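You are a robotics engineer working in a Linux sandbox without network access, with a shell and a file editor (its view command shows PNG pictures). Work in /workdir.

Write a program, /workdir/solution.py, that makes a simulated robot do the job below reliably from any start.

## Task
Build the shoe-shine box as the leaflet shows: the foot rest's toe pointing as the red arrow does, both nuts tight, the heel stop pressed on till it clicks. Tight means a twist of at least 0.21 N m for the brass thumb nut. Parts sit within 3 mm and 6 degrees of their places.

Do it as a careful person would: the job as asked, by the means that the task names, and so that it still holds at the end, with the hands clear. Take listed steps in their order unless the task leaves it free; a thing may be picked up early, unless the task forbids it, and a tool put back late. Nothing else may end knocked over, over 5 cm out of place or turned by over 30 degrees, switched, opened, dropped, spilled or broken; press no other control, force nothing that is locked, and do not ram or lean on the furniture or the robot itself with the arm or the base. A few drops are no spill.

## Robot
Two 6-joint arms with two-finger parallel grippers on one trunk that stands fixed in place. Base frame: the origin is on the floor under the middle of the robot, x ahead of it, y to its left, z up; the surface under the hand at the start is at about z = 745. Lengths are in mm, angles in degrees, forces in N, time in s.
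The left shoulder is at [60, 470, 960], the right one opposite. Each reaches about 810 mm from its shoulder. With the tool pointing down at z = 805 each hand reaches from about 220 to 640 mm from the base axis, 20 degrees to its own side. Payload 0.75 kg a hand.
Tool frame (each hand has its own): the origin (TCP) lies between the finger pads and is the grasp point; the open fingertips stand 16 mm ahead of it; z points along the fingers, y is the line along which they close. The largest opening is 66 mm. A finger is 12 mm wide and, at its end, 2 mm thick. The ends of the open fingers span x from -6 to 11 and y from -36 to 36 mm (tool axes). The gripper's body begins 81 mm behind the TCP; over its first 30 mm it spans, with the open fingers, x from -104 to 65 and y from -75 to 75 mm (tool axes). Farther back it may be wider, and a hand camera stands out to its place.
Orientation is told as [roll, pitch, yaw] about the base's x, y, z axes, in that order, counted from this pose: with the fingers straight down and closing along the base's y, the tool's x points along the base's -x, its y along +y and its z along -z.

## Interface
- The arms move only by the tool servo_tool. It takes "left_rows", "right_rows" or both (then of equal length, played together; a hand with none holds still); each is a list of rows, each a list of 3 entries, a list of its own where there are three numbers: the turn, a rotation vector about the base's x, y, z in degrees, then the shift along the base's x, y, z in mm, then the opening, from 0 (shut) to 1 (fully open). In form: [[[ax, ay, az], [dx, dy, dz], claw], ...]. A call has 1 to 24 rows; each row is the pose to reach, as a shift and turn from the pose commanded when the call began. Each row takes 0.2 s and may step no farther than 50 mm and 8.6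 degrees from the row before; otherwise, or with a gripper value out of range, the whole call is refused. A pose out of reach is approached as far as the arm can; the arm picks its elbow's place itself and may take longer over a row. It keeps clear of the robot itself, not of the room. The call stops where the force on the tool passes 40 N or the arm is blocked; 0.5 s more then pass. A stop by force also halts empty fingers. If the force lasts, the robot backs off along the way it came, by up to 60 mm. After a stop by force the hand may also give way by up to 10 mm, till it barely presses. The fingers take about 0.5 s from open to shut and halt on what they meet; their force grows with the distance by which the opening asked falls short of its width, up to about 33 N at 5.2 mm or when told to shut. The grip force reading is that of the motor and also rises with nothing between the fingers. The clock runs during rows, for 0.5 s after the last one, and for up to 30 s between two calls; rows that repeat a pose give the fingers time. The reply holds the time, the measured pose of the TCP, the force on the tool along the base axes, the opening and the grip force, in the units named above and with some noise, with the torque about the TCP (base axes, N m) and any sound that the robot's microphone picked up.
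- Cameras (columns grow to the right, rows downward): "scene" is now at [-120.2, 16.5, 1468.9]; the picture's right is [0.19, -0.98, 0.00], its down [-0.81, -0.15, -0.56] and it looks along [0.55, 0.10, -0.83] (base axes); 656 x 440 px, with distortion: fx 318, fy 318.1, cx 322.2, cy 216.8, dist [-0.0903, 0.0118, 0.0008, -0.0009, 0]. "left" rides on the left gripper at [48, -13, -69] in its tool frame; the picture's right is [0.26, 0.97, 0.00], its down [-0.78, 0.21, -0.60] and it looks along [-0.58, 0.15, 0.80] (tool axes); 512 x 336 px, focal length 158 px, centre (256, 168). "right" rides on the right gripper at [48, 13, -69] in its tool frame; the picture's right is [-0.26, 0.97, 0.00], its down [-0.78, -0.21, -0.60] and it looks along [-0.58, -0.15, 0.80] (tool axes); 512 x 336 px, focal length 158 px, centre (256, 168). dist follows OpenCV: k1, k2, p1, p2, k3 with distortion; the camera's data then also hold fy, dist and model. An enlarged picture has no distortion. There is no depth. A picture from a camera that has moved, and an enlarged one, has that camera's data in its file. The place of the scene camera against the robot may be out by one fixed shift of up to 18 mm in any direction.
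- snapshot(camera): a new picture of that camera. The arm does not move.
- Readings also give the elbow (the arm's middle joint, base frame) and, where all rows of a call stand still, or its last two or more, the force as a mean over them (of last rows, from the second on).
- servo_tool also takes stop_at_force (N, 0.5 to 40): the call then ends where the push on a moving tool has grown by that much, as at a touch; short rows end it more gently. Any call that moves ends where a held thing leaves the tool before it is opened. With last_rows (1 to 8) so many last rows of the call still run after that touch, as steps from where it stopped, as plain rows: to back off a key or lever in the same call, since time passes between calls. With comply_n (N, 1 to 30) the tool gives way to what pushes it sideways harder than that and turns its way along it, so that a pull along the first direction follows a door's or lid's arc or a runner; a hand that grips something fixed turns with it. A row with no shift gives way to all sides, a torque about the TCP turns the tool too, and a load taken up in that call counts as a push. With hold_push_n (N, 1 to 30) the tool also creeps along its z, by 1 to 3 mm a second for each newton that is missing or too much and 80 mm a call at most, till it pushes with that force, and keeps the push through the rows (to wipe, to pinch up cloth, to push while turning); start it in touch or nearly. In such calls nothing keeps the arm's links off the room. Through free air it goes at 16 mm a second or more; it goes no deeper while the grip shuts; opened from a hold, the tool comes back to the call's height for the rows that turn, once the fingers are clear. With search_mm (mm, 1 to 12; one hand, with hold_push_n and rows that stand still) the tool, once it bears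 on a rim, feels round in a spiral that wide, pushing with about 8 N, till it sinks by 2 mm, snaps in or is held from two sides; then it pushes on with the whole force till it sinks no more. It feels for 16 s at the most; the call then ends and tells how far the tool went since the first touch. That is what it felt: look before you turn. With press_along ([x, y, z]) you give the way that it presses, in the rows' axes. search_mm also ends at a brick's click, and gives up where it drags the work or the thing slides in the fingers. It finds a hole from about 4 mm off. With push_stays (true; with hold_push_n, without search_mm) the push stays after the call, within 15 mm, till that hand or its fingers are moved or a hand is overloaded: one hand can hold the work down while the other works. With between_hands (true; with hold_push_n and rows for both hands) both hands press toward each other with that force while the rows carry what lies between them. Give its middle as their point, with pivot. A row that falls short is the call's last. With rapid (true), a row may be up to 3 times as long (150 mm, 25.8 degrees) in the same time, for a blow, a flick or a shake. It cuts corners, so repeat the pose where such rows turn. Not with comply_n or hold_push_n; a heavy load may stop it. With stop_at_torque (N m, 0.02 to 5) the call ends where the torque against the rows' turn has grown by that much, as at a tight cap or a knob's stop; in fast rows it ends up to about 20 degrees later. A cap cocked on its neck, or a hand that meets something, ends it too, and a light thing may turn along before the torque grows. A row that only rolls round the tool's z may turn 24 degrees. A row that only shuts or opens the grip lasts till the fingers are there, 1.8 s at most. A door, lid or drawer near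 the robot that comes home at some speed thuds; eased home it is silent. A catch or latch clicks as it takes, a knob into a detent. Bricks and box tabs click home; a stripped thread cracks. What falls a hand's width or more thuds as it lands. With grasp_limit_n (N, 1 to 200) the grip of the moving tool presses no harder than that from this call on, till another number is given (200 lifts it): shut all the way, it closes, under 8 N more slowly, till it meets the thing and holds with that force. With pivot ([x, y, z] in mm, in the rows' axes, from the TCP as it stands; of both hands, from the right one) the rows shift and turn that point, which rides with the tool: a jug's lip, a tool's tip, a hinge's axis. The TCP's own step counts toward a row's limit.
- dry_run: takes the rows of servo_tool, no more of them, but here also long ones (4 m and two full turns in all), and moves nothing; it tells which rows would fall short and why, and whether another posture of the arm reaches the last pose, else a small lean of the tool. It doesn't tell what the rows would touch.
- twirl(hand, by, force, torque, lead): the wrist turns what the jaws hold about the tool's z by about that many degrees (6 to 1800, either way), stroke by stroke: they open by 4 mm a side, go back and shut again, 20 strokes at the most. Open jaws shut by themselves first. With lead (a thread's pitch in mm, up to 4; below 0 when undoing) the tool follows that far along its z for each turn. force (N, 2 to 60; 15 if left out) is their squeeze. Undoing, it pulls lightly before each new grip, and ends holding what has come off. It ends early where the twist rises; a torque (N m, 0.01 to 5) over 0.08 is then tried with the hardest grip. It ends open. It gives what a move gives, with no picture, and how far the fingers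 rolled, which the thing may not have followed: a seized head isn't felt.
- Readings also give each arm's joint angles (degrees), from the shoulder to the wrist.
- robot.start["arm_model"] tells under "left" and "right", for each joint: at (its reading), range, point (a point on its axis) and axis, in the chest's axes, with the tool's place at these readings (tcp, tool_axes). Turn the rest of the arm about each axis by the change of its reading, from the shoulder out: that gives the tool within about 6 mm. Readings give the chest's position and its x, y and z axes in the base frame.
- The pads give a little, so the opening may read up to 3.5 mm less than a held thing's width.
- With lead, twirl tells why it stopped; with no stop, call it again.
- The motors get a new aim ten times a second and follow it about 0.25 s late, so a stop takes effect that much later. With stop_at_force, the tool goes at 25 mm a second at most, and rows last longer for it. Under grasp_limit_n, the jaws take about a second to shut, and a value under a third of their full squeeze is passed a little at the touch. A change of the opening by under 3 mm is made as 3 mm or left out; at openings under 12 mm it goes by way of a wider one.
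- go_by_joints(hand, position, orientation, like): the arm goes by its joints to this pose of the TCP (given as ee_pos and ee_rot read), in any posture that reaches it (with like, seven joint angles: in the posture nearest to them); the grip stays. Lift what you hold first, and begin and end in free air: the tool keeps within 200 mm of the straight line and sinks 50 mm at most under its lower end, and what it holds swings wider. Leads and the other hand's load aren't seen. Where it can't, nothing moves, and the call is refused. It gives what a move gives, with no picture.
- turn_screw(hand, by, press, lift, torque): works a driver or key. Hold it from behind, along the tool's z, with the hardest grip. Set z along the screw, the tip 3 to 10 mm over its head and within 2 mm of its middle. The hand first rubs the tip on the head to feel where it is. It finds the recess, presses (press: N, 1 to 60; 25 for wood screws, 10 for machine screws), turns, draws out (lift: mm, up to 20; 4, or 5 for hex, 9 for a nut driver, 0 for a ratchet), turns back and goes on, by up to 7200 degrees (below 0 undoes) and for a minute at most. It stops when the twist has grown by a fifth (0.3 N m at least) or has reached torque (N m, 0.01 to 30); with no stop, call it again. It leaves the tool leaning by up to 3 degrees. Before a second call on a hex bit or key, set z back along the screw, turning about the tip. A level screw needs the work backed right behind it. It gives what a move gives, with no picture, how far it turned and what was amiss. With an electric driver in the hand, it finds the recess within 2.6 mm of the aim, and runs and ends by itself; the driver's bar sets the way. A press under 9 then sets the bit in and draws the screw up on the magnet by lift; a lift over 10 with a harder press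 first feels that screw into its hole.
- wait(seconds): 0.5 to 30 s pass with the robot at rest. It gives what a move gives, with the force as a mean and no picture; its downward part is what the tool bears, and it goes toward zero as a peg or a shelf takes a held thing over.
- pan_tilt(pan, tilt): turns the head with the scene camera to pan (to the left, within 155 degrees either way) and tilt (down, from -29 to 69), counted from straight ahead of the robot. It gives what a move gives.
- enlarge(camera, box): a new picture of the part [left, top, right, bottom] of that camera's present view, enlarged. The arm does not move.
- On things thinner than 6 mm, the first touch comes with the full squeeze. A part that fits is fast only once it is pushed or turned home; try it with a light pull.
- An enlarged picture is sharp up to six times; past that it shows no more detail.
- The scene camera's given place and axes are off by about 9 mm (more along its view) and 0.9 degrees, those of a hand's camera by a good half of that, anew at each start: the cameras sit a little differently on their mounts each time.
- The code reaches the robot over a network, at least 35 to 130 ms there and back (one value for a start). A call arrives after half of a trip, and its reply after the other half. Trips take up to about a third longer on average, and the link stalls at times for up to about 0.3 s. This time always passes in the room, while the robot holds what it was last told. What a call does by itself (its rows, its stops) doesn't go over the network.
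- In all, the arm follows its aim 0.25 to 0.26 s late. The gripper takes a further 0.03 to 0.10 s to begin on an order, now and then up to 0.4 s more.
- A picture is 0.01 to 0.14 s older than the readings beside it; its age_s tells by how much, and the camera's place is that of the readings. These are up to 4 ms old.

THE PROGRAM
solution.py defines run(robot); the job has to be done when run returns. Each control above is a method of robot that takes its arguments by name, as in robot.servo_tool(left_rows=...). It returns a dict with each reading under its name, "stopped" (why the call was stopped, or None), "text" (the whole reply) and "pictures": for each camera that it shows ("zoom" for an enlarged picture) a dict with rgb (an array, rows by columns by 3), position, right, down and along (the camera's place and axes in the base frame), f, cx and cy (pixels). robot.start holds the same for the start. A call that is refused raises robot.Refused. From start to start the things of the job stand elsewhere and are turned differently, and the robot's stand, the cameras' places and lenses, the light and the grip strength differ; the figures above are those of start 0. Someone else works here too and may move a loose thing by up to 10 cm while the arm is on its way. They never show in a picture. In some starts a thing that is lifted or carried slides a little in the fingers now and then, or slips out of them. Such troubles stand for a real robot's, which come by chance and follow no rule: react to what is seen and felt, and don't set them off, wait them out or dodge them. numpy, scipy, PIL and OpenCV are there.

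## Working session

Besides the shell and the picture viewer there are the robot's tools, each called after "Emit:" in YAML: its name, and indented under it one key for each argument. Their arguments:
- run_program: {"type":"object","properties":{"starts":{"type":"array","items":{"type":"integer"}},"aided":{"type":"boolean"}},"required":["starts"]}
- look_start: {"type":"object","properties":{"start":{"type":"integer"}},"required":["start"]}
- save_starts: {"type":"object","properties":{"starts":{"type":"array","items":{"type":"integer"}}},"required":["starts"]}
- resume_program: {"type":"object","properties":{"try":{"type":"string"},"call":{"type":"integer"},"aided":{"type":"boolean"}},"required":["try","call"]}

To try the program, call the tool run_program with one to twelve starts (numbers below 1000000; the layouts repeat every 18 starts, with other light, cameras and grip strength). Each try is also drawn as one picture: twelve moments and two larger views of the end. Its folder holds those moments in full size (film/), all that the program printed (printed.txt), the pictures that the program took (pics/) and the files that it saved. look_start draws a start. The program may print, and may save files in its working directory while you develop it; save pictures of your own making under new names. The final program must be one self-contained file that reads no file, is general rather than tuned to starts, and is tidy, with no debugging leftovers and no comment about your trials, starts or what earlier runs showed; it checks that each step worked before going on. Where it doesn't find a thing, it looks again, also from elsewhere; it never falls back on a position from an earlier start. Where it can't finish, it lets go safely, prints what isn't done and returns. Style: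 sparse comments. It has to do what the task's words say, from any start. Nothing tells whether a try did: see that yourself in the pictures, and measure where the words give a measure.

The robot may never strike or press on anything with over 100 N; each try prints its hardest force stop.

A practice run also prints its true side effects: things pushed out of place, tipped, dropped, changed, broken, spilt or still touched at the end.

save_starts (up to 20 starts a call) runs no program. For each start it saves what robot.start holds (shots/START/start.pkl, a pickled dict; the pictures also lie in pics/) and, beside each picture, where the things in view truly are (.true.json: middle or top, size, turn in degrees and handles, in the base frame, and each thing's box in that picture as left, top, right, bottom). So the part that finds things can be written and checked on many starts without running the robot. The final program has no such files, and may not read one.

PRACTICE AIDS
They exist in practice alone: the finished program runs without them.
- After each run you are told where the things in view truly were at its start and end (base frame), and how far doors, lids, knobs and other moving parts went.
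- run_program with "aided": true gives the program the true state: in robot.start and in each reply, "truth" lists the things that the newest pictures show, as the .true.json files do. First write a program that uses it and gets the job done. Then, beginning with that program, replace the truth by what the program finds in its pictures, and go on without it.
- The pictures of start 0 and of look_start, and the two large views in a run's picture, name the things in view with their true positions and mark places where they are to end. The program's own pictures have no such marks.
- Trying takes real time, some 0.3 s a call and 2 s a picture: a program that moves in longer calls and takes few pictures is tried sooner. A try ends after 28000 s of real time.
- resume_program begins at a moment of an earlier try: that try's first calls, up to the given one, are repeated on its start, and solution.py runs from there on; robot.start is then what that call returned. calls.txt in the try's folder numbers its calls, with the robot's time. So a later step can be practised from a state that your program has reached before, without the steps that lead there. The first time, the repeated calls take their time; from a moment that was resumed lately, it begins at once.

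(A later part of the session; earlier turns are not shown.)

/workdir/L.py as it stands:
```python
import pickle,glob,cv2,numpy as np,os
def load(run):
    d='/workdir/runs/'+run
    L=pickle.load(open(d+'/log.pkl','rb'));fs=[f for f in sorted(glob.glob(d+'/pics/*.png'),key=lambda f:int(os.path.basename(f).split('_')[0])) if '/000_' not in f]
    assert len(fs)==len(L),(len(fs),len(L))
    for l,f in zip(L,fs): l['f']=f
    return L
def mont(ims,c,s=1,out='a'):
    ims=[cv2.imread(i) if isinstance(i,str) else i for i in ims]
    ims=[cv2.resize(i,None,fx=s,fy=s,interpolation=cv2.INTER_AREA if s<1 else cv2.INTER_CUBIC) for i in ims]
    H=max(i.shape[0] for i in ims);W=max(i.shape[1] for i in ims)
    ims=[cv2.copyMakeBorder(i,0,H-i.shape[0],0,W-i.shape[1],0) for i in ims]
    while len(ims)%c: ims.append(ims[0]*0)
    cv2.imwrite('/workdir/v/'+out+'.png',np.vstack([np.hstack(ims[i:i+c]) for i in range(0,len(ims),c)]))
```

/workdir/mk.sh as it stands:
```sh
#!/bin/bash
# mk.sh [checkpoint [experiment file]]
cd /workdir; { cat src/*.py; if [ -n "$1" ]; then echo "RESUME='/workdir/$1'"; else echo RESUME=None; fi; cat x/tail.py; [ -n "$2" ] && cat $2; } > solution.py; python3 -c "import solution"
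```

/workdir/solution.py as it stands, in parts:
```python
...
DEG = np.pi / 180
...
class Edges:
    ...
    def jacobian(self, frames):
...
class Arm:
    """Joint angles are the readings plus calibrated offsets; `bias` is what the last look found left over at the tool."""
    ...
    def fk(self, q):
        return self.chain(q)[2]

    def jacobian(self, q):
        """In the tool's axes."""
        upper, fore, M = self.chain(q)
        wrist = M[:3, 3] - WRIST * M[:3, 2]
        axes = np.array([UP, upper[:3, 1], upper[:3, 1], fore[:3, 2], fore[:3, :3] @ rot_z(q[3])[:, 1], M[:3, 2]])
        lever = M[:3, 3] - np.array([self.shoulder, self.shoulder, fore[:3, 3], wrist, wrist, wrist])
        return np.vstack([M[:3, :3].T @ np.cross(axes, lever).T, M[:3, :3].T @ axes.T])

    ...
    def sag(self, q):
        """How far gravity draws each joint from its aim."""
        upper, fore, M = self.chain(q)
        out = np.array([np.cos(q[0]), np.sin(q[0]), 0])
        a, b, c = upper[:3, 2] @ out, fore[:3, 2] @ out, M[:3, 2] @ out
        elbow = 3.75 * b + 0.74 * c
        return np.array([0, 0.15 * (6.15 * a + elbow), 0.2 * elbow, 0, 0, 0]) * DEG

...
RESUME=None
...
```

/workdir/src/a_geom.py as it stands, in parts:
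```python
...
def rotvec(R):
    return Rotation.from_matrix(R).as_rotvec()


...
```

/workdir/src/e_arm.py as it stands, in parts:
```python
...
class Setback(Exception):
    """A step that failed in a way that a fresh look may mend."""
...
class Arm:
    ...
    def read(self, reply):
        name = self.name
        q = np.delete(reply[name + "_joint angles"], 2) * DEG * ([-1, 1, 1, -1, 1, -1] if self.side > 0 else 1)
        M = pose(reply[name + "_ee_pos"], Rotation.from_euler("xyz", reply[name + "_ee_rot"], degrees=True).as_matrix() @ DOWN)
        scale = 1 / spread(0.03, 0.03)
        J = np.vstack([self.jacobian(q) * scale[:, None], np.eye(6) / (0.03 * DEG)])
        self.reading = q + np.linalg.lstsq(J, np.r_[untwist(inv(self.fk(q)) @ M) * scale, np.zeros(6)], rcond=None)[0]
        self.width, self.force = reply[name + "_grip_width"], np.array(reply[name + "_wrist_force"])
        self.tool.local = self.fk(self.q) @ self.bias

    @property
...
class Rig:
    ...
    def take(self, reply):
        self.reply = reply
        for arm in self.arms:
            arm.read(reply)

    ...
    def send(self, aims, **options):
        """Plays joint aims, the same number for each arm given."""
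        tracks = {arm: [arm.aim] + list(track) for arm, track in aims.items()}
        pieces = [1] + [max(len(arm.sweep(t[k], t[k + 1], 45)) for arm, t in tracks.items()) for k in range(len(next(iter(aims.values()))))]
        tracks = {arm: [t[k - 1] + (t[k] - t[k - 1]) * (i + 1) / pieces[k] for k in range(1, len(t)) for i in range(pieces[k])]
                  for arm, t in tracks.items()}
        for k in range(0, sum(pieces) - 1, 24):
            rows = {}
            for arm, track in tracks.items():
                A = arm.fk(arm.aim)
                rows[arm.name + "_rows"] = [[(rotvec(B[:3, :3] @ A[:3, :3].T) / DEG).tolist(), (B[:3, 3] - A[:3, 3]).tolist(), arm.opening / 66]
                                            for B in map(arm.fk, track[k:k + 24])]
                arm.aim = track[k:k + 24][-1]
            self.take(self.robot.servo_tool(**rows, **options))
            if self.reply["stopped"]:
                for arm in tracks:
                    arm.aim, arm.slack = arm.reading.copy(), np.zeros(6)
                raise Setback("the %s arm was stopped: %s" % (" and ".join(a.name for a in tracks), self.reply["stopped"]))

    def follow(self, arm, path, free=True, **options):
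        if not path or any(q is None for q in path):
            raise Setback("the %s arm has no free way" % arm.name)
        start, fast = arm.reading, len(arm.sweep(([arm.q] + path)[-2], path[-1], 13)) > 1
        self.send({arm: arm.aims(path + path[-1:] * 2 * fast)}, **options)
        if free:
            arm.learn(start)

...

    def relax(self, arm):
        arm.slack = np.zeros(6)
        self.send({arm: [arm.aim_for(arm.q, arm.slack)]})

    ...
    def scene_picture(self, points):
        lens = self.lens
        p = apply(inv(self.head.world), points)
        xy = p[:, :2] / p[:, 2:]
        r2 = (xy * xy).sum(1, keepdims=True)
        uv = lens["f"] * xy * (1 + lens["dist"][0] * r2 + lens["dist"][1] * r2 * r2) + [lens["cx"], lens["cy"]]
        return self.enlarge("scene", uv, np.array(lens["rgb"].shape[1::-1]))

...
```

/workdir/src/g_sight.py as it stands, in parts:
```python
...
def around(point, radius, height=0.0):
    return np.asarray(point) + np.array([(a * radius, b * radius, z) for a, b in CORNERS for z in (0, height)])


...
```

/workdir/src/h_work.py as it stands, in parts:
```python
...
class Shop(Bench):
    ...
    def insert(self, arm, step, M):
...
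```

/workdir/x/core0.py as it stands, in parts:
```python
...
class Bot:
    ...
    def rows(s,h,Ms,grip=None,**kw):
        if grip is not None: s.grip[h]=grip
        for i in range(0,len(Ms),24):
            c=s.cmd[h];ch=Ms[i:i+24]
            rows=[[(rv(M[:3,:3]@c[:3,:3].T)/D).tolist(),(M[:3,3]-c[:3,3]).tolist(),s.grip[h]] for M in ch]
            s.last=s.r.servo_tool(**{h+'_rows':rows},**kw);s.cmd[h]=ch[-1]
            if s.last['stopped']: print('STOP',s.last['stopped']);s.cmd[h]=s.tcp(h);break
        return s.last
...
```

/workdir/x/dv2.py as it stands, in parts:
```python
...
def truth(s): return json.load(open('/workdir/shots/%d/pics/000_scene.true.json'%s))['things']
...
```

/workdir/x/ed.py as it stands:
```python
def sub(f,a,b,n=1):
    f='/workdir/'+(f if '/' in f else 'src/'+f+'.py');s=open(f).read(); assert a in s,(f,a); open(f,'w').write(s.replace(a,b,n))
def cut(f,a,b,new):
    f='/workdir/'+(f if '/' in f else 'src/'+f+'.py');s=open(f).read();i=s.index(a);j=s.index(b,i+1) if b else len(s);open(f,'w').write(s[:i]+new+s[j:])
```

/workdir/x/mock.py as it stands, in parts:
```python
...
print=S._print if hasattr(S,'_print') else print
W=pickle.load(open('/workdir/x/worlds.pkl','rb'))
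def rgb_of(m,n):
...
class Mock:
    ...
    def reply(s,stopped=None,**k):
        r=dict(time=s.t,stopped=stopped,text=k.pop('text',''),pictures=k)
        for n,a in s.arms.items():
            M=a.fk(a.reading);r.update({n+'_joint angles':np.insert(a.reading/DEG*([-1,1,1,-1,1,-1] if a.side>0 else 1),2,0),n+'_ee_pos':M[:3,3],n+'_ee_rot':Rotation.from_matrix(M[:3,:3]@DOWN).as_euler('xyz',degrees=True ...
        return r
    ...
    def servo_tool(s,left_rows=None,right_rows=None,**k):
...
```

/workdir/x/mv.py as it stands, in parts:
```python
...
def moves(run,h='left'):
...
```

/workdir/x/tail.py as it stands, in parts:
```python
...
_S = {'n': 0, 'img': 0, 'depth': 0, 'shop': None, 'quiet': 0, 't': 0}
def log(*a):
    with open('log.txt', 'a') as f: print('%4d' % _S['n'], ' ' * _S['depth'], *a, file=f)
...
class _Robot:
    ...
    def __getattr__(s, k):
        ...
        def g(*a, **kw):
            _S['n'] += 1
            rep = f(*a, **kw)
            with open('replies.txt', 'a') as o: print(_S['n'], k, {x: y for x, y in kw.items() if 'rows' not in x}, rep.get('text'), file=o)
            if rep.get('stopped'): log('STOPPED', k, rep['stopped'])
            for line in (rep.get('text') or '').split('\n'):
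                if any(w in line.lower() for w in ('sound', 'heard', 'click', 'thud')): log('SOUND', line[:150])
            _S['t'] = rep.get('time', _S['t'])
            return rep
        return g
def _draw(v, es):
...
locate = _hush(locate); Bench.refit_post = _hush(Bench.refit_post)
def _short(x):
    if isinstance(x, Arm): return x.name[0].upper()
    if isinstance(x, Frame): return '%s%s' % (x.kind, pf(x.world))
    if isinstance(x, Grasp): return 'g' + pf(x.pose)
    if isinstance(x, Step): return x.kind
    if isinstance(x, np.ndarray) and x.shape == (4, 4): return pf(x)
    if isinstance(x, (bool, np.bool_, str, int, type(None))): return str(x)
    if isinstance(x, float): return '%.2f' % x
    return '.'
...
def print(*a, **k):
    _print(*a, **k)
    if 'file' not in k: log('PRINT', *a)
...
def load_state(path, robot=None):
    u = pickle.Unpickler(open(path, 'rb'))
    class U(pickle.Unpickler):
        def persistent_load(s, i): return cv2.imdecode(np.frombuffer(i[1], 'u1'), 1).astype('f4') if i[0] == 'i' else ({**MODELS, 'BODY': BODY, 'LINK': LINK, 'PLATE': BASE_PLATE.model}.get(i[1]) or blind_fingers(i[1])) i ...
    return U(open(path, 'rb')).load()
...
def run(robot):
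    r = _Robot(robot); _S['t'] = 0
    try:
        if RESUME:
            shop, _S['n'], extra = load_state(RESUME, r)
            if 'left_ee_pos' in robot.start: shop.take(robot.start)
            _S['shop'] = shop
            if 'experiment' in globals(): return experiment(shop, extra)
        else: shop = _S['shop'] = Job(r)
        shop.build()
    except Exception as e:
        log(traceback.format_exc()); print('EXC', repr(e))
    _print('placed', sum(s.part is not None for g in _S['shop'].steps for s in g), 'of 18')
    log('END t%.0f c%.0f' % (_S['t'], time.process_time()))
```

```bash
cd /workdir; sed -n 6683,6740p runs/020_start0/replies.txt | cut -c1-500; cat runs/020_start0/printed.txt | cut -c1-400; grep -n "tighten" -A26 runs/020_start0/log.txt | cut -c1-200 | head -70; ls runs/004_start0/pics | head -40
```

```text
578 twirl {'hand': 'right', 'by': 1080, 'force': 15, 'torque': 0.3, 'lead': 1.5} time: 992.7
left_ee_pos: [268.4, 214.6, 1075.1]
left_ee_rot: [5.3, -59.0, -87.5]
left_wrist_force: [0.3, 0.1, -0.4]
left_mean force: [-0.35, 0.05, -0.11]
left_wrist_torque: [0.02, 0.0, -0.01]
left_grip_width: 25.5
left_grip_force: 0.1
left_joint angles: [25.2, -28.0, 0.0, 132.5, 62.0, 53.7, -88.7]
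left_elbow: [-20.0, 507.8, 1253.1]
right_ee_pos: [295.1, -227.0, 895.9]
right_ee_rot: [-1.1, 0.2, -104.0]
right_wrist_force: [-0.2, -1.3, -1.1]
right_mean force: [-0.74, -1.0, -0.76]
right_wrist_torque: [-0.02, 0.07, 0.04]
right_grip_width: 45.4
right_grip_force: 0.1
right_joint angles: [45.3, 4.8, 0.0, 117.1, 1.3, 58.5, 148.6]
right_elbow: [119.9, -410.0, 1253.9]
chest position: [-0.2, -0.0, 960.0]
chest axes: [[1.0, 0.0, 0.0], [0.0, 1.0, 0.0], [0.0, 0.0, 1.0]]
head pan, tilt: [0.0, 48.1]
fingers rolled: 1050.0
strokes: 7
579 enlarge {'camera': 'right', 'box': [55, 0, 415, 236]} 1.42 times; it has an f, cx and cy of its own
580 enlarge {'camera': 'left', 'box': [201, 54, 287, 110]} 5.95 times; it has an f, cx and cy of its own
581 enlarge {'camera': 'scene', 'box': [363, 223, 473, 296]} 5.74 times; it has an f, cx and cy of its own
582 twirl {'hand': 'right', 'by': 1080, 'force': 15, 'torque': 0.3, 'lead': 1.5} time: 1012.2
left_ee_pos: [268.4, 214.6, 1075.1]
left_ee_rot: [5.3, -59.0, -87.5]
left_wrist_force: [0.1, 0.6, -0.3]
left_mean force: [0.08, 0.02, 0.04]
left_wrist_torque: [-0.02, 0.04, 0.0]
left_grip_width: 25.5
left_grip_force: 0.0
left_joint angles: [25.2, -28.0, 0.0, 132.5, 62.0, 53.7, -88.7]
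left_elbow: [-20.0, 507.8, 1253.1]
right_ee_pos: [292.7, -227.2, 895.2]
right_ee_rot: [1.3, -0.6, 76.7]
right_wrist_force: [-0.1, -0.1, -0.6]
right_mean force: [0.51, 0.2, -0.49]
right_wrist_torque: [-0.05, 0.1, 0.12]
right_grip_width: 33.2
right_grip_force: 15.6
right_joint angles: [45.3, 4.5, 0.0, 117.6, 1.7, 58.1, -32.3]
right_elbow: [118.1, -410.9, 1253.7]
chest position: [-0.2, -0.0, 960.0]
chest axes: [[1.0, 0.0, 0.0], [0.0, 1.0, 0.0], [0.0, 0.0, 1.0]]
head pan, tilt: [0.0, 48.1]
fingers rolled: 0.0
strokes: 0
stopped: the grip shut on nothing
583 enlarge {'camera': 'right', 'box': [53, 0, 408, 234]} 1.44 times; it has an f, cx and cy of its own
584 enlarge {'camera': 'left', 'box': [201, 54, 286, 110]} 6.00 times; it has an f, cx and cy of its own
585 enlarge {'camera': 'scene', 'box': [364, 223, 473, 296]} 5.80 times; it has an f, cx and cy of its own
586 go_by_joints {'hand': 'right', 'position': [295.0391217817685, -224.48112854526093, 942.0708202078031], 'like': [45.292952071138885, 0.16762944378144937, 0.0, 113.01906916101584, 1.7847390402458692, 65.76370669439105, -32.44696653413826], 'orientation': [0.8271915558719717, -1.7571753992278214, 77.00945450288668]} time: 1016.1
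left_ee_pos: [268.4, 214.6, 1075.1]
left_ee_rot: [5.3, -59.0, -87.5]
strokes: 7
stopped: the grip shut on nothing
strokes: 8
strokes: 4
placed 18 of 18
712: 573   tighten R nut (-112.0 0.0 133.0 y-60.0 t0.0) t918 c219
713- 577    fit#366 divi:0.58/43 side:0.71/114 brid:0.65/304 rail:0.84/262 post:0.33/165 post:0.50/57 | T[1.5 1.5 2.0 0.1 -0.1 -0.1]
714- 577    fit#367 floo:0.38/44 divi:0.46/81 side:0.56/79 side:0.57/143 end :0.24/32 brid:0.67/184 rail:0.78/196 post:0.45/110 | T[-0.8 -3.6 0.3 -0.3 0.1 0.0]
715- 577    fit#368 floo:0.54/201 divi:0.47/220 side:0.46/296 side:0.61/331 end :0.27/80 brid:0.64/607 rail:0.76/649 post:0.35/211 post:0.48/225 nut:0.40/158 | T[0.6 0.2 0.8 -0.1 -0.0 0.1] nut[0.2 -0.
716- 577      off [0.8 -0.9 -3.3 0.1 0.1 0.0]
717- 578    PRINT strokes: 7
718- 581    fit#369 divi:0.58/47 side:0.69/115 brid:0.62/294 rail:0.82/258 post:0.33/158 post:0.44/56 | T[2.6 -2.5 0.2 -0.7 -0.1 -0.6]
719- 581    fit#370 floo:0.40/43 divi:0.47/96 side:0.61/134 end :0.30/33 brid:0.65/340 rail:0.78/202 post:0.42/103 | T[2.5 -3.0 -1.8 -0.3 -0.5 -0.8]
720- 581    fit#371 floo:0.37/47 divi:0.47/179 side:0.39/153 side:0.62/334 end :0.22/48 brid:0.62/823 rail:0.78/670 post:0.34/254 post:0.39/188 nut:0.39/226 | T[1.6 1.6 1.2 0.7 -0.1 -0.7] nut[-0.9 -0.
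721- 581      off [-0.0 -0.6 -6.8 -0.6 0.4 -145.4]
722- 582    STOPPED twirl the grip shut on nothing
723- 582    PRINT stopped: the grip shut on nothing
724- 585    fit#372 divi:0.52/47 side:0.65/116 brid:0.56/300 rail:0.74/261 post:0.28/154 post:0.45/58 | T[3.5 -6.3 -0.7 -1.0 -0.2 -0.3]
725- 585    fit#373 floo:0.37/46 divi:0.54/73 side:0.55/149 end :0.31/33 brid:0.48/348 rail:0.68/227 post:0.42/56 post:0.37/104 | T[2.5 6.6 -1.6 0.3 -0.4 -0.9]
726- 585    fit#374 floo:0.39/225 divi:0.50/149 side:0.60/316 end :0.42/77 brid:0.52/773 rail:0.73/709 post:0.40/280 post:0.39/236 nut:0.37/192 | T[-1.3 0.0 1.5 0.6 0.1 -0.7] nut[2.2 -1.4 1.4 1.2 0.4 
727- 585      off [-0.7 0.6 -6.4 0.2 0.0 34.9]
728- 586    verify R nut(298.9 -224.0 881.7 y64.5 t0.2) nut (-112.0 0.0 133.0 y-60.0 t0.0) t1016 c225
729- 589     fit#375 divi:0.47/64 side:0.70/135 brid:0.63/329 rail:0.79/265 post:0.30/148 post:0.44/82 | T[1.2 -7.2 1.2 -1.1 -0.1 -0.4]
730- 589     fit#376 floo:0.40/43 divi:0.60/92 side:0.65/100 side:0.61/151 end :0.27/32 brid:0.62/192 rail:0.80/286 post:0.37/67 post:0.43/126 | T[9.1 3.4 -0.4 0.1 -0.7 -0.8]
731- 589     fit#377 floo:0.36/248 divi:0.55/157 side:0.49/172 side:0.66/281 end :0.37/76 brid:0.61/618 rail:0.77/799 post:0.41/287 post:0.44/273 nut:0.41/279 | T[-0.2 -0.8 1.5 0.2 0.1 -1.0] nut[0.2 -
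732- 589       PLACED nut [-0.1 0.1 3.7 0.2 -0.0 34.5] 0.41
733- 589     fit#378 nut:0.41/279 | nut[0.0 -0.0 -0.0 0.0 0.0 -0.0]
734- 589     fit#379 nut:0.15/280 | nut[0.1 0.2 0.1 -0.0 0.1 0.0]
735- 589      NOT ACCEPTED
736- 589  CK
737- 589  approach R nut(275.8 -324.7 745.0 y-0.2 t0.0) g(0.0 0.0 19.5 y0.0 t0.0) t1016 c227
738- 590   inspect R nut(275.8 -324.7 745.0 y-0.2 t0.0) t1023 c227
--
757: 603   tighten R nut (112.0 0.0 133.0 y-30.0 t0.0) t1037 c229
758- 607    fit#391 floo:0.43/102 divi:0.45/118 side:0.29/205 side:0.66/73 brid:0.60/232 rail:0.72/203 rail:0.72/81 post:0.38/167 post:0.44/179 | T[2.0 -5.7 0.1 -0.9 -0.2 -0.4]
759- 607    fit#392 floo:0.75/83 divi:0.42/142 side:0.55/114 brid:0.60/176 rail:0.71/172 post:0.52/50 | T[6.4 4.1 -0.8 0.2 -0.5 -0.7]
760- 607    fit#393 floo:0.56/197 divi:0.45/309 side:0.36/166 side:0.58/327 brid:0.63/684 rail:0.72/566 rail:0.72/80 post:0.41/147 post:0.37/170 post:0.44/209 nut:0.45/212 | T[0.5 1.5 1.2 0.4 0.2 -0.9
761- 607      off [1.6 -1.0 0.2 -0.2 -0.2 -0.2]
762- 608    PRINT strokes: 8
763- 611    fit#394 floo:0.29/112 divi:0.40/112 side:0.31/204 side:0.64/94 brid:0.56/295 rail:0.66/205 rail:0.77/54 post:0.22/59 post:0.34/148 post:0.39/179 | T[2.1 -2.9 0.2 -0.6 -0.3 -0.2]
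764- 611    fit#395 floo:0.76/67 divi:0.42/139 side:0.60/131 brid:0.58/312 rail:0.71/173 post:0.51/51 | T[4.1 3.7 -0.0 0.2 -0.3 -0.4]
765- 611    fit#396 floo:0.46/357 divi:0.40/337 side:0.31/264 side:0.60/282 end :0.44/45 brid:0.56/750 rail:0.70/624 rail:0.77/54 post:0.45/133 post:0.16/89 post:0.33/161 post:0.42/257 nut:0.14/263 | 
766- 611      off [-2.4 -0.4 1.3 3.9 2.3 -148.3]
767- 612    PRINT strokes: 4
768- 615    fit#397 floo:0.33/92 divi:0.35/101 side:0.28/205 side:0.63/86 brid:0.55/310 rail:0.69/205 rail:0.76/50 post:0.23/60 post:0.37/140 post:0.37/176 | T[2.1 -0.3 0.6 -0.4 -0.3 -0.1]
769- 615    fit#398 floo:0.78/58 divi:0.42/141 side:0.60/141 brid:0.61/304 rail:0.71/171 post:0.50/47 | T[2.3 1.9 0.6 0.2 -0.2 -0.2]
770- 615    fit#399 floo:0.45/317 divi:0.39/329 side:0.30/270 side:0.60/294 end :0.57/42 brid:0.59/760 rail:0.72/614 rail:0.74/51 post:0.46/115 post:0.20/98 post:0.36/157 post:0.43/252 nut:0.43/257 | 
771- 615      off [1.1 1.1 -5.8 3.1 1.6 -148.1]
772- 616    verify R nut(301.8 1.4 882.2 y-88.9 t2.6) nut (112.0 0.0 133.0 y-30.0 t0.0) t1216 c239
773- 619     fit#400 divi:0.46/127 side:0.31/207 side:0.67/112 brid:0.58/308 rail:0.68/216 post:0.18/38 post:0.27/109 post:0.39/189 | T[2.2 -0.4 0.3 -0.4 -0.3 -0.1]
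774- 619     fit#401 floo:0.78/81 divi:0.43/149 side:0.61/139 brid:0.60/186 rail:0.69/172 post:0.55/58 | T[2.4 2.0 0.3 0.2 -0.2 -0.2]
775- 619     fit#402 floo:0.51/301 divi:0.42/360 side:0.28/285 side:0.60/293 end :0.48/48 brid:0.61/615 rail:0.70/669 post:0.51/142 post:0.18/40 post:0.26/108 post:0.44/261 nut:0.48/280 | T[0.6 1.2 0.
776- 619       PLACED nut [0.1 0.7 3.1 -1.9 0.6 -148.7] 0.48
777- 619     fit#403 nut:0.48/280 | nut[0.0 0.0 -0.0 -0.0 -0.0 -0.0]
778- 619     fit#404 nut:0.29/290 | nut[-0.4 0.1 0.3 -0.0 -0.1 0.0]
779- 619      NOT ACCEPTED
780- 619  CK
781- 619  approach R pillar(477.6 -337.7 745.0 y1.1 t0.0) g(3.5 2.0 40.0 y0.0 t0.0) t1216 c247
782- 621   inspect R pillar(477.6 -337.7 745.0 y1.1 t0.0) t1232 c248
783- 622    fit#405 pill:0.80/252 | pill[0.2 0.6 0.7 0.0 0.0 0.3]
000_left.json
000_left.png
000_right.json
000_right.png
000_scene.json
000_scene.png
010_scene.json
010_scene.png
011_left.json
011_left.png
012_zoom.json
012_zoom.png
014_left.json
014_left.png
015_zoom.json
015_zoom.png
017_left.json
017_left.png
018_zoom.json
018_zoom.png
020_left.json
020_left.png
021_zoom.json
021_zoom.png
026_zoom.json
026_zoom.png
029_zoom.json
029_zoom.png
033_zoom.json
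033_zoom.png
040_zoom.json
040_zoom.png
044_zoom.json
044_zoom.png
047_zoom.json
047_zoom.png
051_zoom.json
051_zoom.png
054_zoom.json
054_zoom.png
```

View /workdir/start0/pics/000_scene.png

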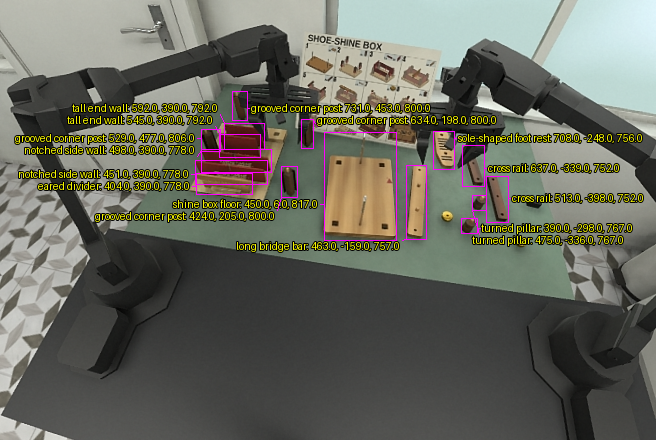

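```bash
cd /workdir; python3 -c "
import L,glob
fs=sorted(glob.glob('runs/004_start0/pics/*zoom.png'))
print(len(fs)); L.mont(fs[:24],6,0.4)"; ls runs/00[1-5]*; ls runs/001_start0/pics runs/002_start0/pics | head -80
```

```text
54
runs/002_start0:
calls.txt
film
film.png
pics
printed.txt
solution.py

runs/003_start0:
calls.txt
film
film.png
log.pkl
pics
printed.txt
solution.py

runs/003_start1:
calls.txt
film
film.png
log.pkl
pics
printed.txt
solution.py

runs/003_start12:
calls.txt
film
film.png
log.pkl
pics
printed.txt
solution.py

runs/003_start7:
calls.txt
film
film.png
log.pkl
pics
printed.txt
solution.py

runs/004_start0:
calls.txt
film
film.png
log.pkl
pics
printed.txt
solution.py

runs/005_start0:
calls.txt
film
film.png
log.pkl
pics
printed.txt
solution.py
runs/002_start0/pics:
000_left.json
000_left.png
000_right.json
000_right.png
000_scene.json
000_scene.png
001_zoom.json
001_zoom.png
002_zoom.json
002_zoom.png
003_zoom.json
003_zoom.png
004_zoom.json
004_zoom.png
005_zoom.json
005_zoom.png
006_zoom.json
006_zoom.png
007_zoom.json
007_zoom.png
008_zoom.json
008_zoom.pngls: cannot access 'runs/001_start0/pics': No such file or directory
```

View /workdir/v/a.png

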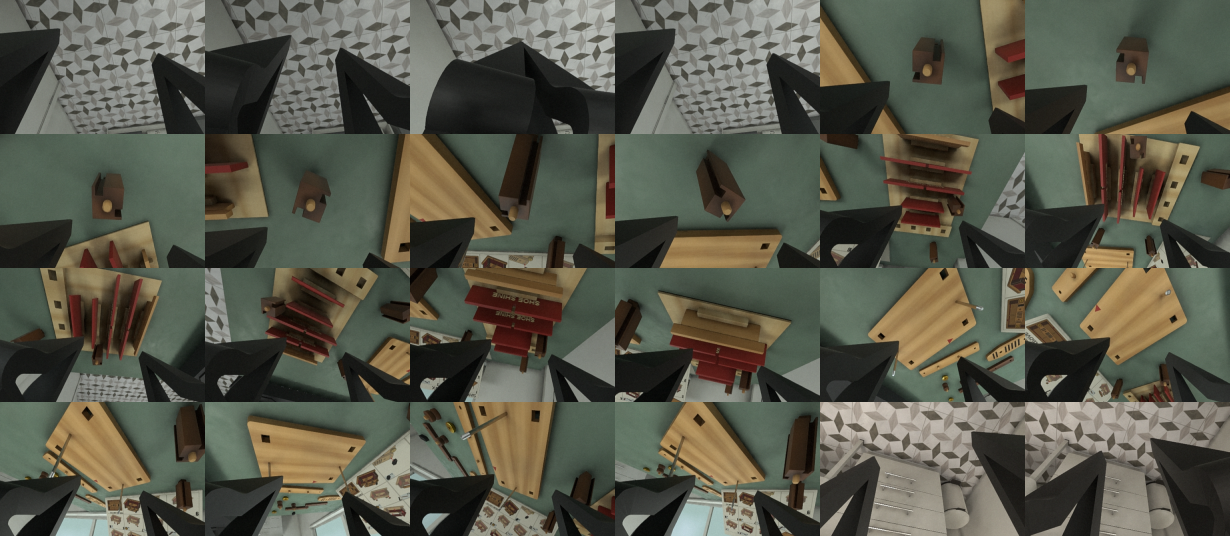

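```bash
cd /workdir; python3 -c "
import L,glob
fs=sorted(glob.glob('runs/002_start0/pics/*zoom.png'))
L.mont(fs[:4],2,1.0)"
```

```text
(no output)
```

View /workdir/v/a.png

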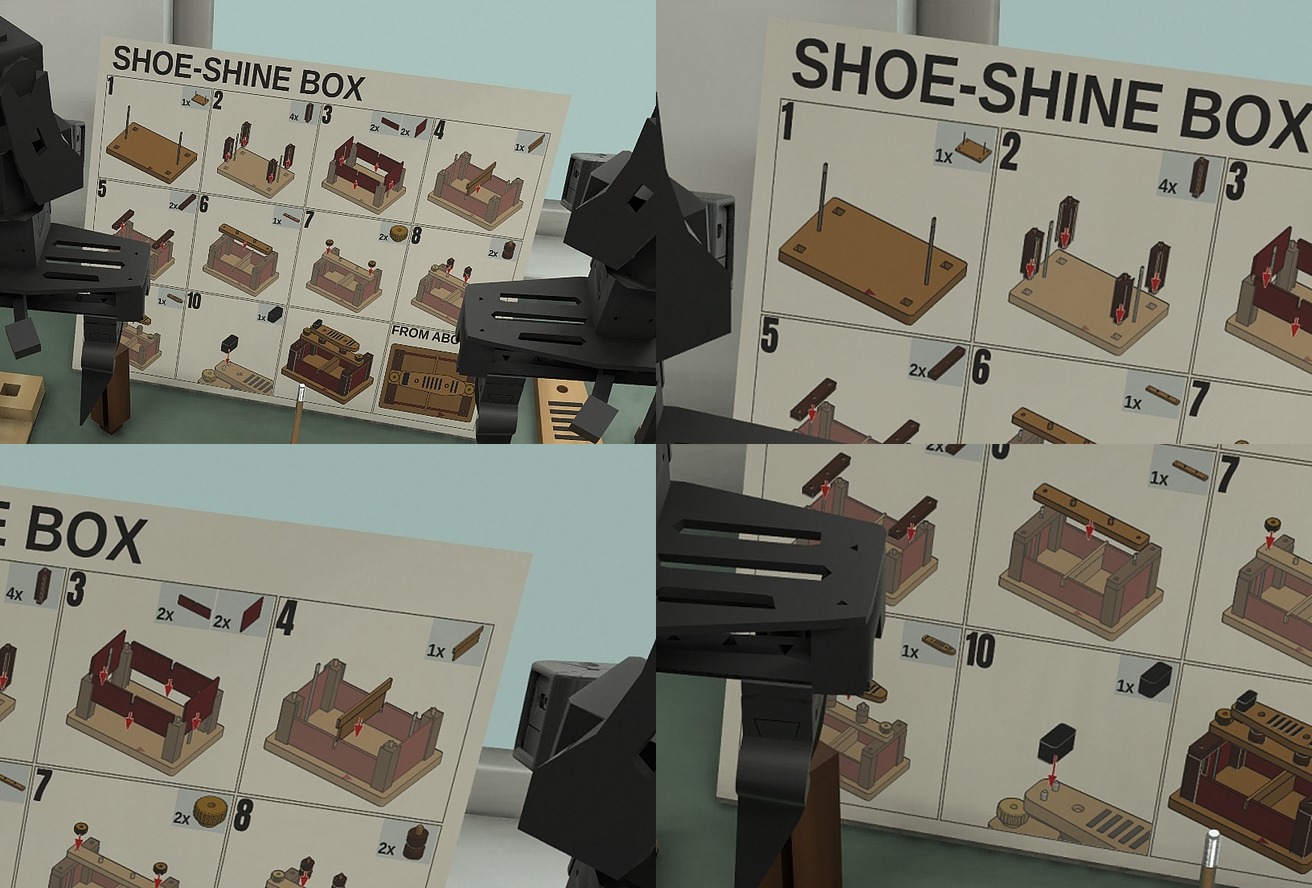

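```bash
cd /workdir; export OMP_NUM_THREADS=1 OPENBLAS_NUM_THREADS=1; cat > t42.py <<'E'
from solution import *
import re,ast
for run in ('020_start0','020_start5'):
    rep={};n=None
    for line in open('runs/%s/replies.txt'%run):
        m=re.match(r'(\d+) (\w+) ',line)
        if m: n=int(m.group(1)); rep[n]={}
        elif ': ' in line:
            k,v=line.split(': ',1)
            try: rep[n][k]=ast.literal_eval(v.strip())
            except Exception: pass
    f=open('runs/%s/moves.pkl'%run,'rb');rows=[]
    while 1:
        try: d=pickle.load(f)
        except EOFError: break
        for name,x in d.items():
            if x['n']>570: continue
            arm=Arm(name)
            for n in range(x['n'],x['n']+4):
                r=rep.get(n,{})
                if name+'_wrist_force' in r and abs(np.delete(r[name+'_joint angles'],2)[1]*DEG-x['r1'][1])<.002 and np.allclose(r[name+'_wrist_force'],x['F']):
                    q=x['r1'];R=arm.fk(q)[:3,:3];J=arm.jacobian(q)
                    tau=J.T@np.r_[R.T@np.array(r[name+'_wrist_force'])/1000,R.T@r[name+'_wrist_torque']]
                    rows.append(np.r_[tau,(q-x['track'][-1]-arm.sag(q))/DEG,norm(x['F'])]);break
    A=np.array(rows);print(run,len(A))
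    for j in range(6):
        c=np.polyfit(A[:,j],A[:,6+j],1);print(j,'deg/Nm %.2f off %.2f'%tuple(c),'res %.3f'%np.std(A[:,6+j]-np.polyval(c,A[:,j])),'tau sd %.2f max %.2f'%(A[:,j].std(),abs(A[:,j]).max()),'dev sd %.2f'%A[:,6+j].std())
E
python3 t42.py; grep -n "press_heel" -A22 runs/020_start0/log.txt | grep -v "fit#" | cut -c1-200; grep -n "press_heel" -A22 runs/020_start5/log.txt | grep -v "fit#" | cut -c1-200
```

```text
020_start0 286
0 deg/Nm 0.24 off 0.01 res 0.192 tau sd 0.28 max 0.99 dev sd 0.20
1 deg/Nm 0.28 off -0.06 res 0.513 tau sd 1.37 max 5.36 dev sd 0.64
2 deg/Nm 0.31 off -0.18 res 0.343 tau sd 1.03 max 3.13 dev sd 0.47
3 deg/Nm 0.06 off -0.02 res 0.184 tau sd 0.13 max 0.59 dev sd 0.18
4 deg/Nm 0.10 off 0.03 res 0.267 tau sd 0.52 max 2.17 dev sd 0.27
5 deg/Nm 2.98 off 0.01 res 0.225 tau sd 0.04 max 0.11 dev sd 0.26
020_start5 283
0 deg/Nm 0.17 off -0.01 res 0.215 tau sd 0.32 max 2.06 dev sd 0.22
1 deg/Nm 0.30 off -0.00 res 0.540 tau sd 1.40 max 6.67 dev sd 0.68
2 deg/Nm 0.27 off -0.31 res 0.359 tau sd 1.03 max 3.50 dev sd 0.45
3 deg/Nm 0.07 off -0.02 res 0.207 tau sd 0.13 max 0.68 dev sd 0.21
4 deg/Nm 0.06 off 0.11 res 0.283 tau sd 0.55 max 2.12 dev sd 0.28
5 deg/Nm 3.62 off 0.00 res 0.268 tau sd 0.04 max 0.16 dev sd 0.30
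938: 749   press_heel R heel stop (-77.0 0.0 180.0 y180.0 t0.0) t1465 c343
942- 753      off [-0.7 0.7 -3.7 0.2 0.6 -0.1]
943- 754      mv miss [ 1.84 -0.28  3.83] [ 0.26 -0.49 -0.14] F [-0.1 -2.3  7.8] w 17.3
947- 757      off [-0.3 1.2 1.7 0.1 0.6 -0.2]
948- 758      mv miss [ 1.9  -0.62  8.36] [ 0.47 -0.45 -0.21] F [-3.  -5.4 14. ] w 17.3
952- 761      off [1.1 2.4 -0.1 0.9 0.2 -0.1]
953- 761    let_go R floor(301.4 -110.1 745.1 y88.8 t0.0) t1491 c359
954- 764    verify R heel stop(301.8 -189.3 925.0 y-91.2 t0.9) heel stop (-77.0 0.0 180.0 y180.0 t0.0) t1500 c359
958- 767       PLACED heel stop [0.9 1.0 1.5 2.8 5.3 4.2] 0.44
854: 693   press_heel R heel stop (-77.0 0.0 180.0 y180.0 t0.0) t1456 c303
858- 697      off [-0.9 1.4 -3.1 0.1 0.7 -0.2]
859- 698      mv miss [1.63 0.25 3.88] [ 0.26 -0.34 -0.24] F [-1.1 -2.7  7.4] w 17.4
863- 701      off [-0.6 1.7 0.5 0.2 0.1 -0.4]
864- 701    let_go R floor(293.2 -94.4 745.1 y89.6 t0.1) t1472 c313
865- 704    verify R heel stop(293.3 -171.2 926.2 y-90.9 t0.3) heel stop (-77.0 0.0 180.0 y180.0 t0.0) t1482 c314
869- 707       PLACED heel stop [-0.1 0.7 2.3 -0.1 -0.0 -0.1] 0.57
872- 707  END t1482 c319
```

```bash
cd /workdir; export OMP_NUM_THREADS=1 OPENBLAS_NUM_THREADS=1; sed -i "s/if x\['n'\]>570: continue/if 570<x['n']<640: continue/" t42.py; cat >> t42.py <<'E'
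    for r in A[np.argsort(-A[:,12])[:14]]: print('F%.0f tau'%r[12],r[:6],'dev',r[6:12])
E
python3 t42.py; python3 - <<'E'
import pickle
s=pickle.load(open('/workdir/shots/0/start.pkl','rb'))
print(s.keys()); print(s['arm_model']['right'])
E
```

```text
020_start0 347
0 deg/Nm 0.26 off 0.01 res 0.195 tau sd 0.28 max 0.99 dev sd 0.21
1 deg/Nm 0.29 off -0.08 res 0.523 tau sd 1.36 max 5.36 dev sd 0.65
2 deg/Nm 0.31 off -0.15 res 0.356 tau sd 1.02 max 3.13 dev sd 0.48
3 deg/Nm 0.07 off -0.02 res 0.178 tau sd 0.12 max 0.59 dev sd 0.18
4 deg/Nm 0.11 off 0.03 res 0.274 tau sd 0.53 max 2.17 dev sd 0.28
5 deg/Nm 2.69 off -0.00 res 0.224 tau sd 0.04 max 0.11 dev sd 0.25
F18 tau [-0.07 -4.59 -3.05  0.05  0.42  0.08] dev [-0.22 -1.21 -0.7   0.    0.34  0.3 ]
F18 tau [-0.17 -3.44  0.01 -0.06  0.97 -0.01] dev [-0.27 -1.14  0.18  0.11  0.64  0.32]
F16 tau [-0.13 -3.51 -0.3  -0.1   0.97  0.  ] dev [ 0.01 -1.04 -0.56  0.69  0.87 -0.53]
F15 tau [-0.37 -4.98 -1.98 -0.1   1.32 -0.09] dev [-0.47 -1.47 -0.92  0.07  0.87 -0.26]
F15 tau [ 0.18 -5.05 -1.81  0.13  1.07  0.04] dev [ 0.34 -0.82 -0.96 -0.25  0.72  0.7 ]
F15 tau [ 0.39 -4.6  -2.35  0.05  0.79 -0.08] dev [ 0.29 -0.73 -0.96 -0.09  0.77  0.09]
F13 tau [ 0.08 -2.54 -0.33 -0.1   0.8  -0.07] dev [ 0.   -0.83 -0.42 -0.02  0.43 -0.4 ]
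F13 tau [ 0.51 -3.93 -0.11  0.2   1.18  0.04] dev [ 0.24 -1.45  0.05 -0.18  0.63  0.41]
F12 tau [-0.17 -5.36 -2.86 -0.28 -0.19 -0.04] dev [-0.29 -0.55 -1.38 -0.13  0.6  -0.29]
F12 tau [-0.19 -4.77 -3.13  0.02  0.1  -0.02] dev [ 0.24 -0.89 -0.86 -0.16  0.54 -0.04]
F11 tau [-0.46 -0.63 -2.18 -0.12 -2.17  0.01] dev [ 0.08 -0.03  1.03 -0.14 -0.7   0.13]
F11 tau [-0.08 -3.43 -1.72 -0.01  0.65 -0.04] dev [ 0.17 -0.59 -0.72 -0.03  0.86  0.06]
F11 tau [-0.06  0.48 -1.35 -0.08 -1.52 -0.02] dev [ 0.05  0.98 -0.04 -0.15 -0.33  0.54]
F10 tau [ 0.12 -0.18 -1.87  0.1  -1.82  0.08] dev [ 0.12  0.65  0.25  0.   -0.46  0.28]
020_start5 315
0 deg/Nm 0.17 off -0.02 res 0.212 tau sd 0.32 max 2.06 dev sd 0.22
1 deg/Nm 0.30 off -0.02 res 0.540 tau sd 1.37 max 6.67 dev sd 0.68
2 deg/Nm 0.27 off -0.30 res 0.354 tau sd 1.02 max 3.50 dev sd 0.45
3 deg/Nm 0.01 off -0.02 res 0.211 tau sd 0.13 max 0.68 dev sd 0.21
4 deg/Nm 0.07 off 0.11 res 0.287 tau sd 0.55 max 2.12 dev sd 0.29
5 deg/Nm 3.49 off 0.00 res 0.275 tau sd 0.04 max 0.16 dev sd 0.31
F20 tau [ 0.19 -4.41 -1.23  0.09  0.84 -0.  ] dev [ 0.32 -0.98 -0.87 -0.26  1.03  0.46]
F18 tau [ 0.01 -4.57 -1.36 -0.11  1.15 -0.1 ] dev [ 0.33 -1.07 -0.56 -0.24  0.47  0.27]
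F18 tau [ 0.38 -4.4  -1.8   0.22  0.93 -0.01] dev [ 0.26 -1.29 -0.89 -0.15  0.8   0.07]
F14 tau [ 0.32 -6.67 -2.51  0.14  1.16 -0.02] dev [-0.08 -1.31 -0.99 -0.03  0.9  -0.06]
F14 tau [-0.08 -2.96  0.89 -0.02  1.41  0.03] dev [-0.02 -1.07 -0.01 -0.11  0.89  0.13]
F11 tau [-1.29  0.61 -0.69 -0.13 -1.36 -0.  ] dev [-0.33  1.72 -1.94 -0.55  0.75  0.55]
F11 tau [-0.07 -2.99 -1.43  0.11  0.66  0.08] dev [-0.06 -0.75 -0.83  0.04  0.75  0.01]
F11 tau [ 0.06 -5.91 -3.5   0.14 -0.12 -0.04] dev [-0.31 -0.96 -1.01  0.03  0.54 -0.27]
F11 tau [-0.53 -4.86 -3.08 -0.11 -0.13  0.06] dev [-0.24 -0.95 -0.72 -0.05  0.17  0.  ]
F11 tau [ 0.25 -3.14 -1.16  0.2   0.86  0.05] dev [ 0.14 -0.63 -0.65  0.11  0.82  0.06]
F11 tau [ 0.53 -0.9  -2.13  0.2  -2.12 -0.06] dev [ 0.12  1.32 -1.2   0.02  0.32 -0.16]
F11 tau [ 0.53 -3.14 -0.9  -0.2   0.64 -0.11] dev [-0.19 -0.94 -0.76  0.64  0.47 -0.73]
F11 tau [-1.03  0.57 -0.62 -0.1  -1.3   0.03] dev [ 0.33  1.75 -1.88 -0.28  0.68  0.47]
F10 tau [-0.07 -5.15 -3.06  0.11 -0.06  0.02] dev [ 0.26 -0.87 -0.92 -0.32  0.67  0.54]
dict_keys(['stopped', 'text', 'time', 'left_ee_pos', 'left_ee_rot', 'left_wrist_force', 'left_wrist_torque', 'left_grip_width', 'left_grip_force', 'left_joint angles', 'left_elbow', 'right_ee_pos', 'right_ee_rot', 'right_wrist_force', 'right_wrist_torque', 'right_grip_width', 'right_grip_force', 'right_joint angles', 'right_elbow', 'chest position', 'chest axes', 'head pan, tilt', 'pictures', 'arm_model'])
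{'at': [51.44, 14.22, 0.0, 73.27, 0.01, 93.8, 51.21], 'range': [[-175.0, 175.0], [-104.0, 70.0], [0.0, 0.0], [2.0, 178.0], [-175.0, 175.0], [-105.0, 126.0], [-175.0, 175.0]], 'point': [[60.0, -470.0, -48.1], [60.0, -470.0, 0.0], [60.0, -470.0, 0.0], [141.9, -367.2, 276.2], [266.5, -211.0, 284.9], [328.7, -132.9, 289.3], [327.2, -134.7, 184.6]], 'axis': [[0.0, 0.0, 1.0], [-0.782, 0.6233, 0.0], [0.0, 0.0, 0.0], [-0.782, 0.6233, 0.0], [0.6227, 0.7812, 0.0437], [-0.782, 0.6233, 0.0003], [-0.0143, -0.0175, -0.9997]], 'slides': [False, False, False, False, False, False, False], 'tcp': [326.0, -136.4, 89.6], 'tool_axes': [[-0.9999, -0.0031, 0.0135], [-0.0033, 0.9998, -0.0175], [-0.0135, -0.0175, -0.9998]]}
```

```bash
cd /workdir; export OMP_NUM_THREADS=1 OPENBLAS_NUM_THREADS=1; cat > /tmp/p.py <<'E'
import sys; sys.path.insert(0,'/workdir/x')
from ed import *
sub('e_arm','''        self.width, self.force = reply[name + "_grip_width"], np.array(reply[name + "_wrist_force"])
''','''        self.width, self.force = reply[name + "_grip_width"], np.array(reply[name + "_wrist_force"])
        self.twist = -M[:3, 2] @ reply[name + "_wrist_torque"]
''')
sub('e_arm','''    def relax(self, arm):''','''    def roll(self, arm, turn, step=23.5 * DEG, **options):
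        """Turns the last joint alone."""
        angles = np.linspace(0, turn, int(abs(turn) / step) + 2)[1:]
        rows = [[(arm.fk(arm.aim)[:3, 2] * a / DEG).tolist(), [0, 0, 0], arm.opening / 66] for a in angles]
        arm.aim = arm.aim + [0, 0, 0, 0, 0, turn]
        self.play({arm: rows + rows[-1:] * 2}, **options)

    def relax(self, arm):''')
cut('e_arm','''            rows = {}
            for arm, track in tracks.items():''','''    def follow(''','''            rows = {}
            for arm, track in tracks.items():
                A = arm.fk(arm.aim)
                rows[arm] = [[(rotvec(B[:3, :3] @ A[:3, :3].T) / DEG).tolist(), (B[:3, 3] - A[:3, 3]).tolist(), arm.opening / 66]
                             for B in map(arm.fk, track[k:k + 24])]
                arm.aim = track[k:k + 24][-1]
            self.play(rows, **options)

    def play(self, rows, **options):
        self.take(self.robot.servo_tool(**{arm.name + "_rows": own for arm, own in rows.items()}, **options))
        if self.reply["stopped"]:
            for arm in rows:
                arm.aim, arm.slack = arm.reading.copy(), np.zeros(6)
            raise Setback("the %s arm was stopped: %s" % (" and ".join(a.name for a in rows), self.reply["stopped"]))

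''')
sub('x/tail.py',"            _S['t'] = rep.get('time', _S['t'])\n","            _S['t'] = rep.get('time', _S['t'])\n            if rep.get('truth') and rep.get('pictures'): _S['truth'] = rep['truth']\n")
sub('x/tail.py',"shop, _S['n'], extra = load_state(RESUME, r)","shop, _S['n'], extra = min((load_state('/workdir/' + p, r) for p in RESUME.split(',')), key=lambda s: abs(s[0].reply['time'] - robot.start.get('time', 0)))")
sub('x/tail.py',"def _short(x):","""def truth(self, point, *names):
    self.scene_picture(around(point, 60, 30))
    for t in _S.get('truth', []):
        if any(n in t['name'] for n in names): log('TRUE', {k: v for k, v in t.items() if k not in ('box', 'size')})
def _short(x):""")
E
python3 /tmp/p.py; sed -i "s#RESUME='/workdir/\$1'#RESUME='\$1'#" mk.sh; cat mk.sh; grep -n "^ *57[0-3] \|^ *74[5-9] " runs/020_start0/log.txt | cut -c1-150; sed -n 570,575p runs/020_start0/calls.txt; sed -n 745,752p runs/020_start0/calls.txt
```

```text
#!/bin/bash
# mk.sh [checkpoint [experiment file]]
cd /workdir; { cat src/*.py; if [ -n "$1" ]; then echo "RESUME='$1'"; else echo RESUME=None; fi; cat x/tail.py; [ -n "$2" ] && cat $2; } > solution.py; python3 -c "import solution"
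704: 570   fit#360 nut:0.34/155 | nut[-1.1 -0.2 1.7 0.3 1.1 1.0]
705: 570   fit#361 nut:0.35/153 | nut[-1.3 -0.2 1.9 0.3 1.5 1.0]
706: 570   fit#362 nut:0.35/153 | nut[-1.3 -0.2 1.9 0.3 1.4 1.0]
707: 573   fit#363 divi:0.57/43 side:0.69/112 brid:0.62/315 rail:0.80/262 post:0.25/163 post:0.38/57 | T[1.5 1.7 2.0 0.2 -0.1 -0.1]
708: 573   fit#364 floo:0.37/46 divi:0.46/81 side:0.56/79 side:0.57/147 end :0.23/32 brid:0.67/199 rail:0.79/209 post:0.33/31 post:0.45/110 | T[-0.8 -
709: 573   fit#365 floo:0.52/225 divi:0.45/223 side:0.46/289 side:0.63/303 end :0.21/79 brid:0.64/632 rail:0.72/672 post:0.34/239 post:0.45/227 nut:0.
710: 573     off [-0.1 0.8 8.6 0.4 0.9 -0.2]
711: 573   CK
712: 573   tighten R nut (-112.0 0.0 133.0 y-60.0 t0.0) t918 c219
932: 746   fit#475 heel:0.73/128 | heel[-0.2 -0.7 1.1 -0.6 1.6 -0.5]
933: 749   fit#476 side:0.51/36 brid:0.57/62 foot:0.65/338 rail:0.83/171 post:0.41/95 | T[2.8 -2.8 3.4 -0.5 -0.3 -0.0]
934: 749   fit#477 floo:0.36/42 divi:0.09/70 brid:0.40/294 foot:0.75/289 rail:0.82/131 pill:0.70/45 nut:0.33/116 | T[6.8 4.7 5.3 0.2 -0.3 -0.1]
935: 749   fit#478 floo:0.30/55 divi:0.12/143 side:0.31/121 side:0.54/36 brid:0.46/528 foot:0.74/906 rail:0.78/483 post:0.35/75 post:0.31/74 pill:0.63
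936: 749     off [-0.8 0.6 6.8 0.2 2.5 -0.2]
937: 749   CK
938: 749   press_heel R heel stop (-77.0 0.0 180.0 y180.0 t0.0) t1465 c343
570 918.5 s enlarge
571 918.8 s enlarge
572 918.8 s enlarge
573 918.9 s enlarge
574 925.9 s servo_tool
575 926.0 s enlarge
745 1465.2 s servo_tool
746 1465.2 s enlarge
747 1465.4 s enlarge
748 1465.5 s enlarge
749 1465.6 s enlarge
750 1476.2 s servo_tool
751 1476.3 s enlarge
752 1476.4 s enlarge
```

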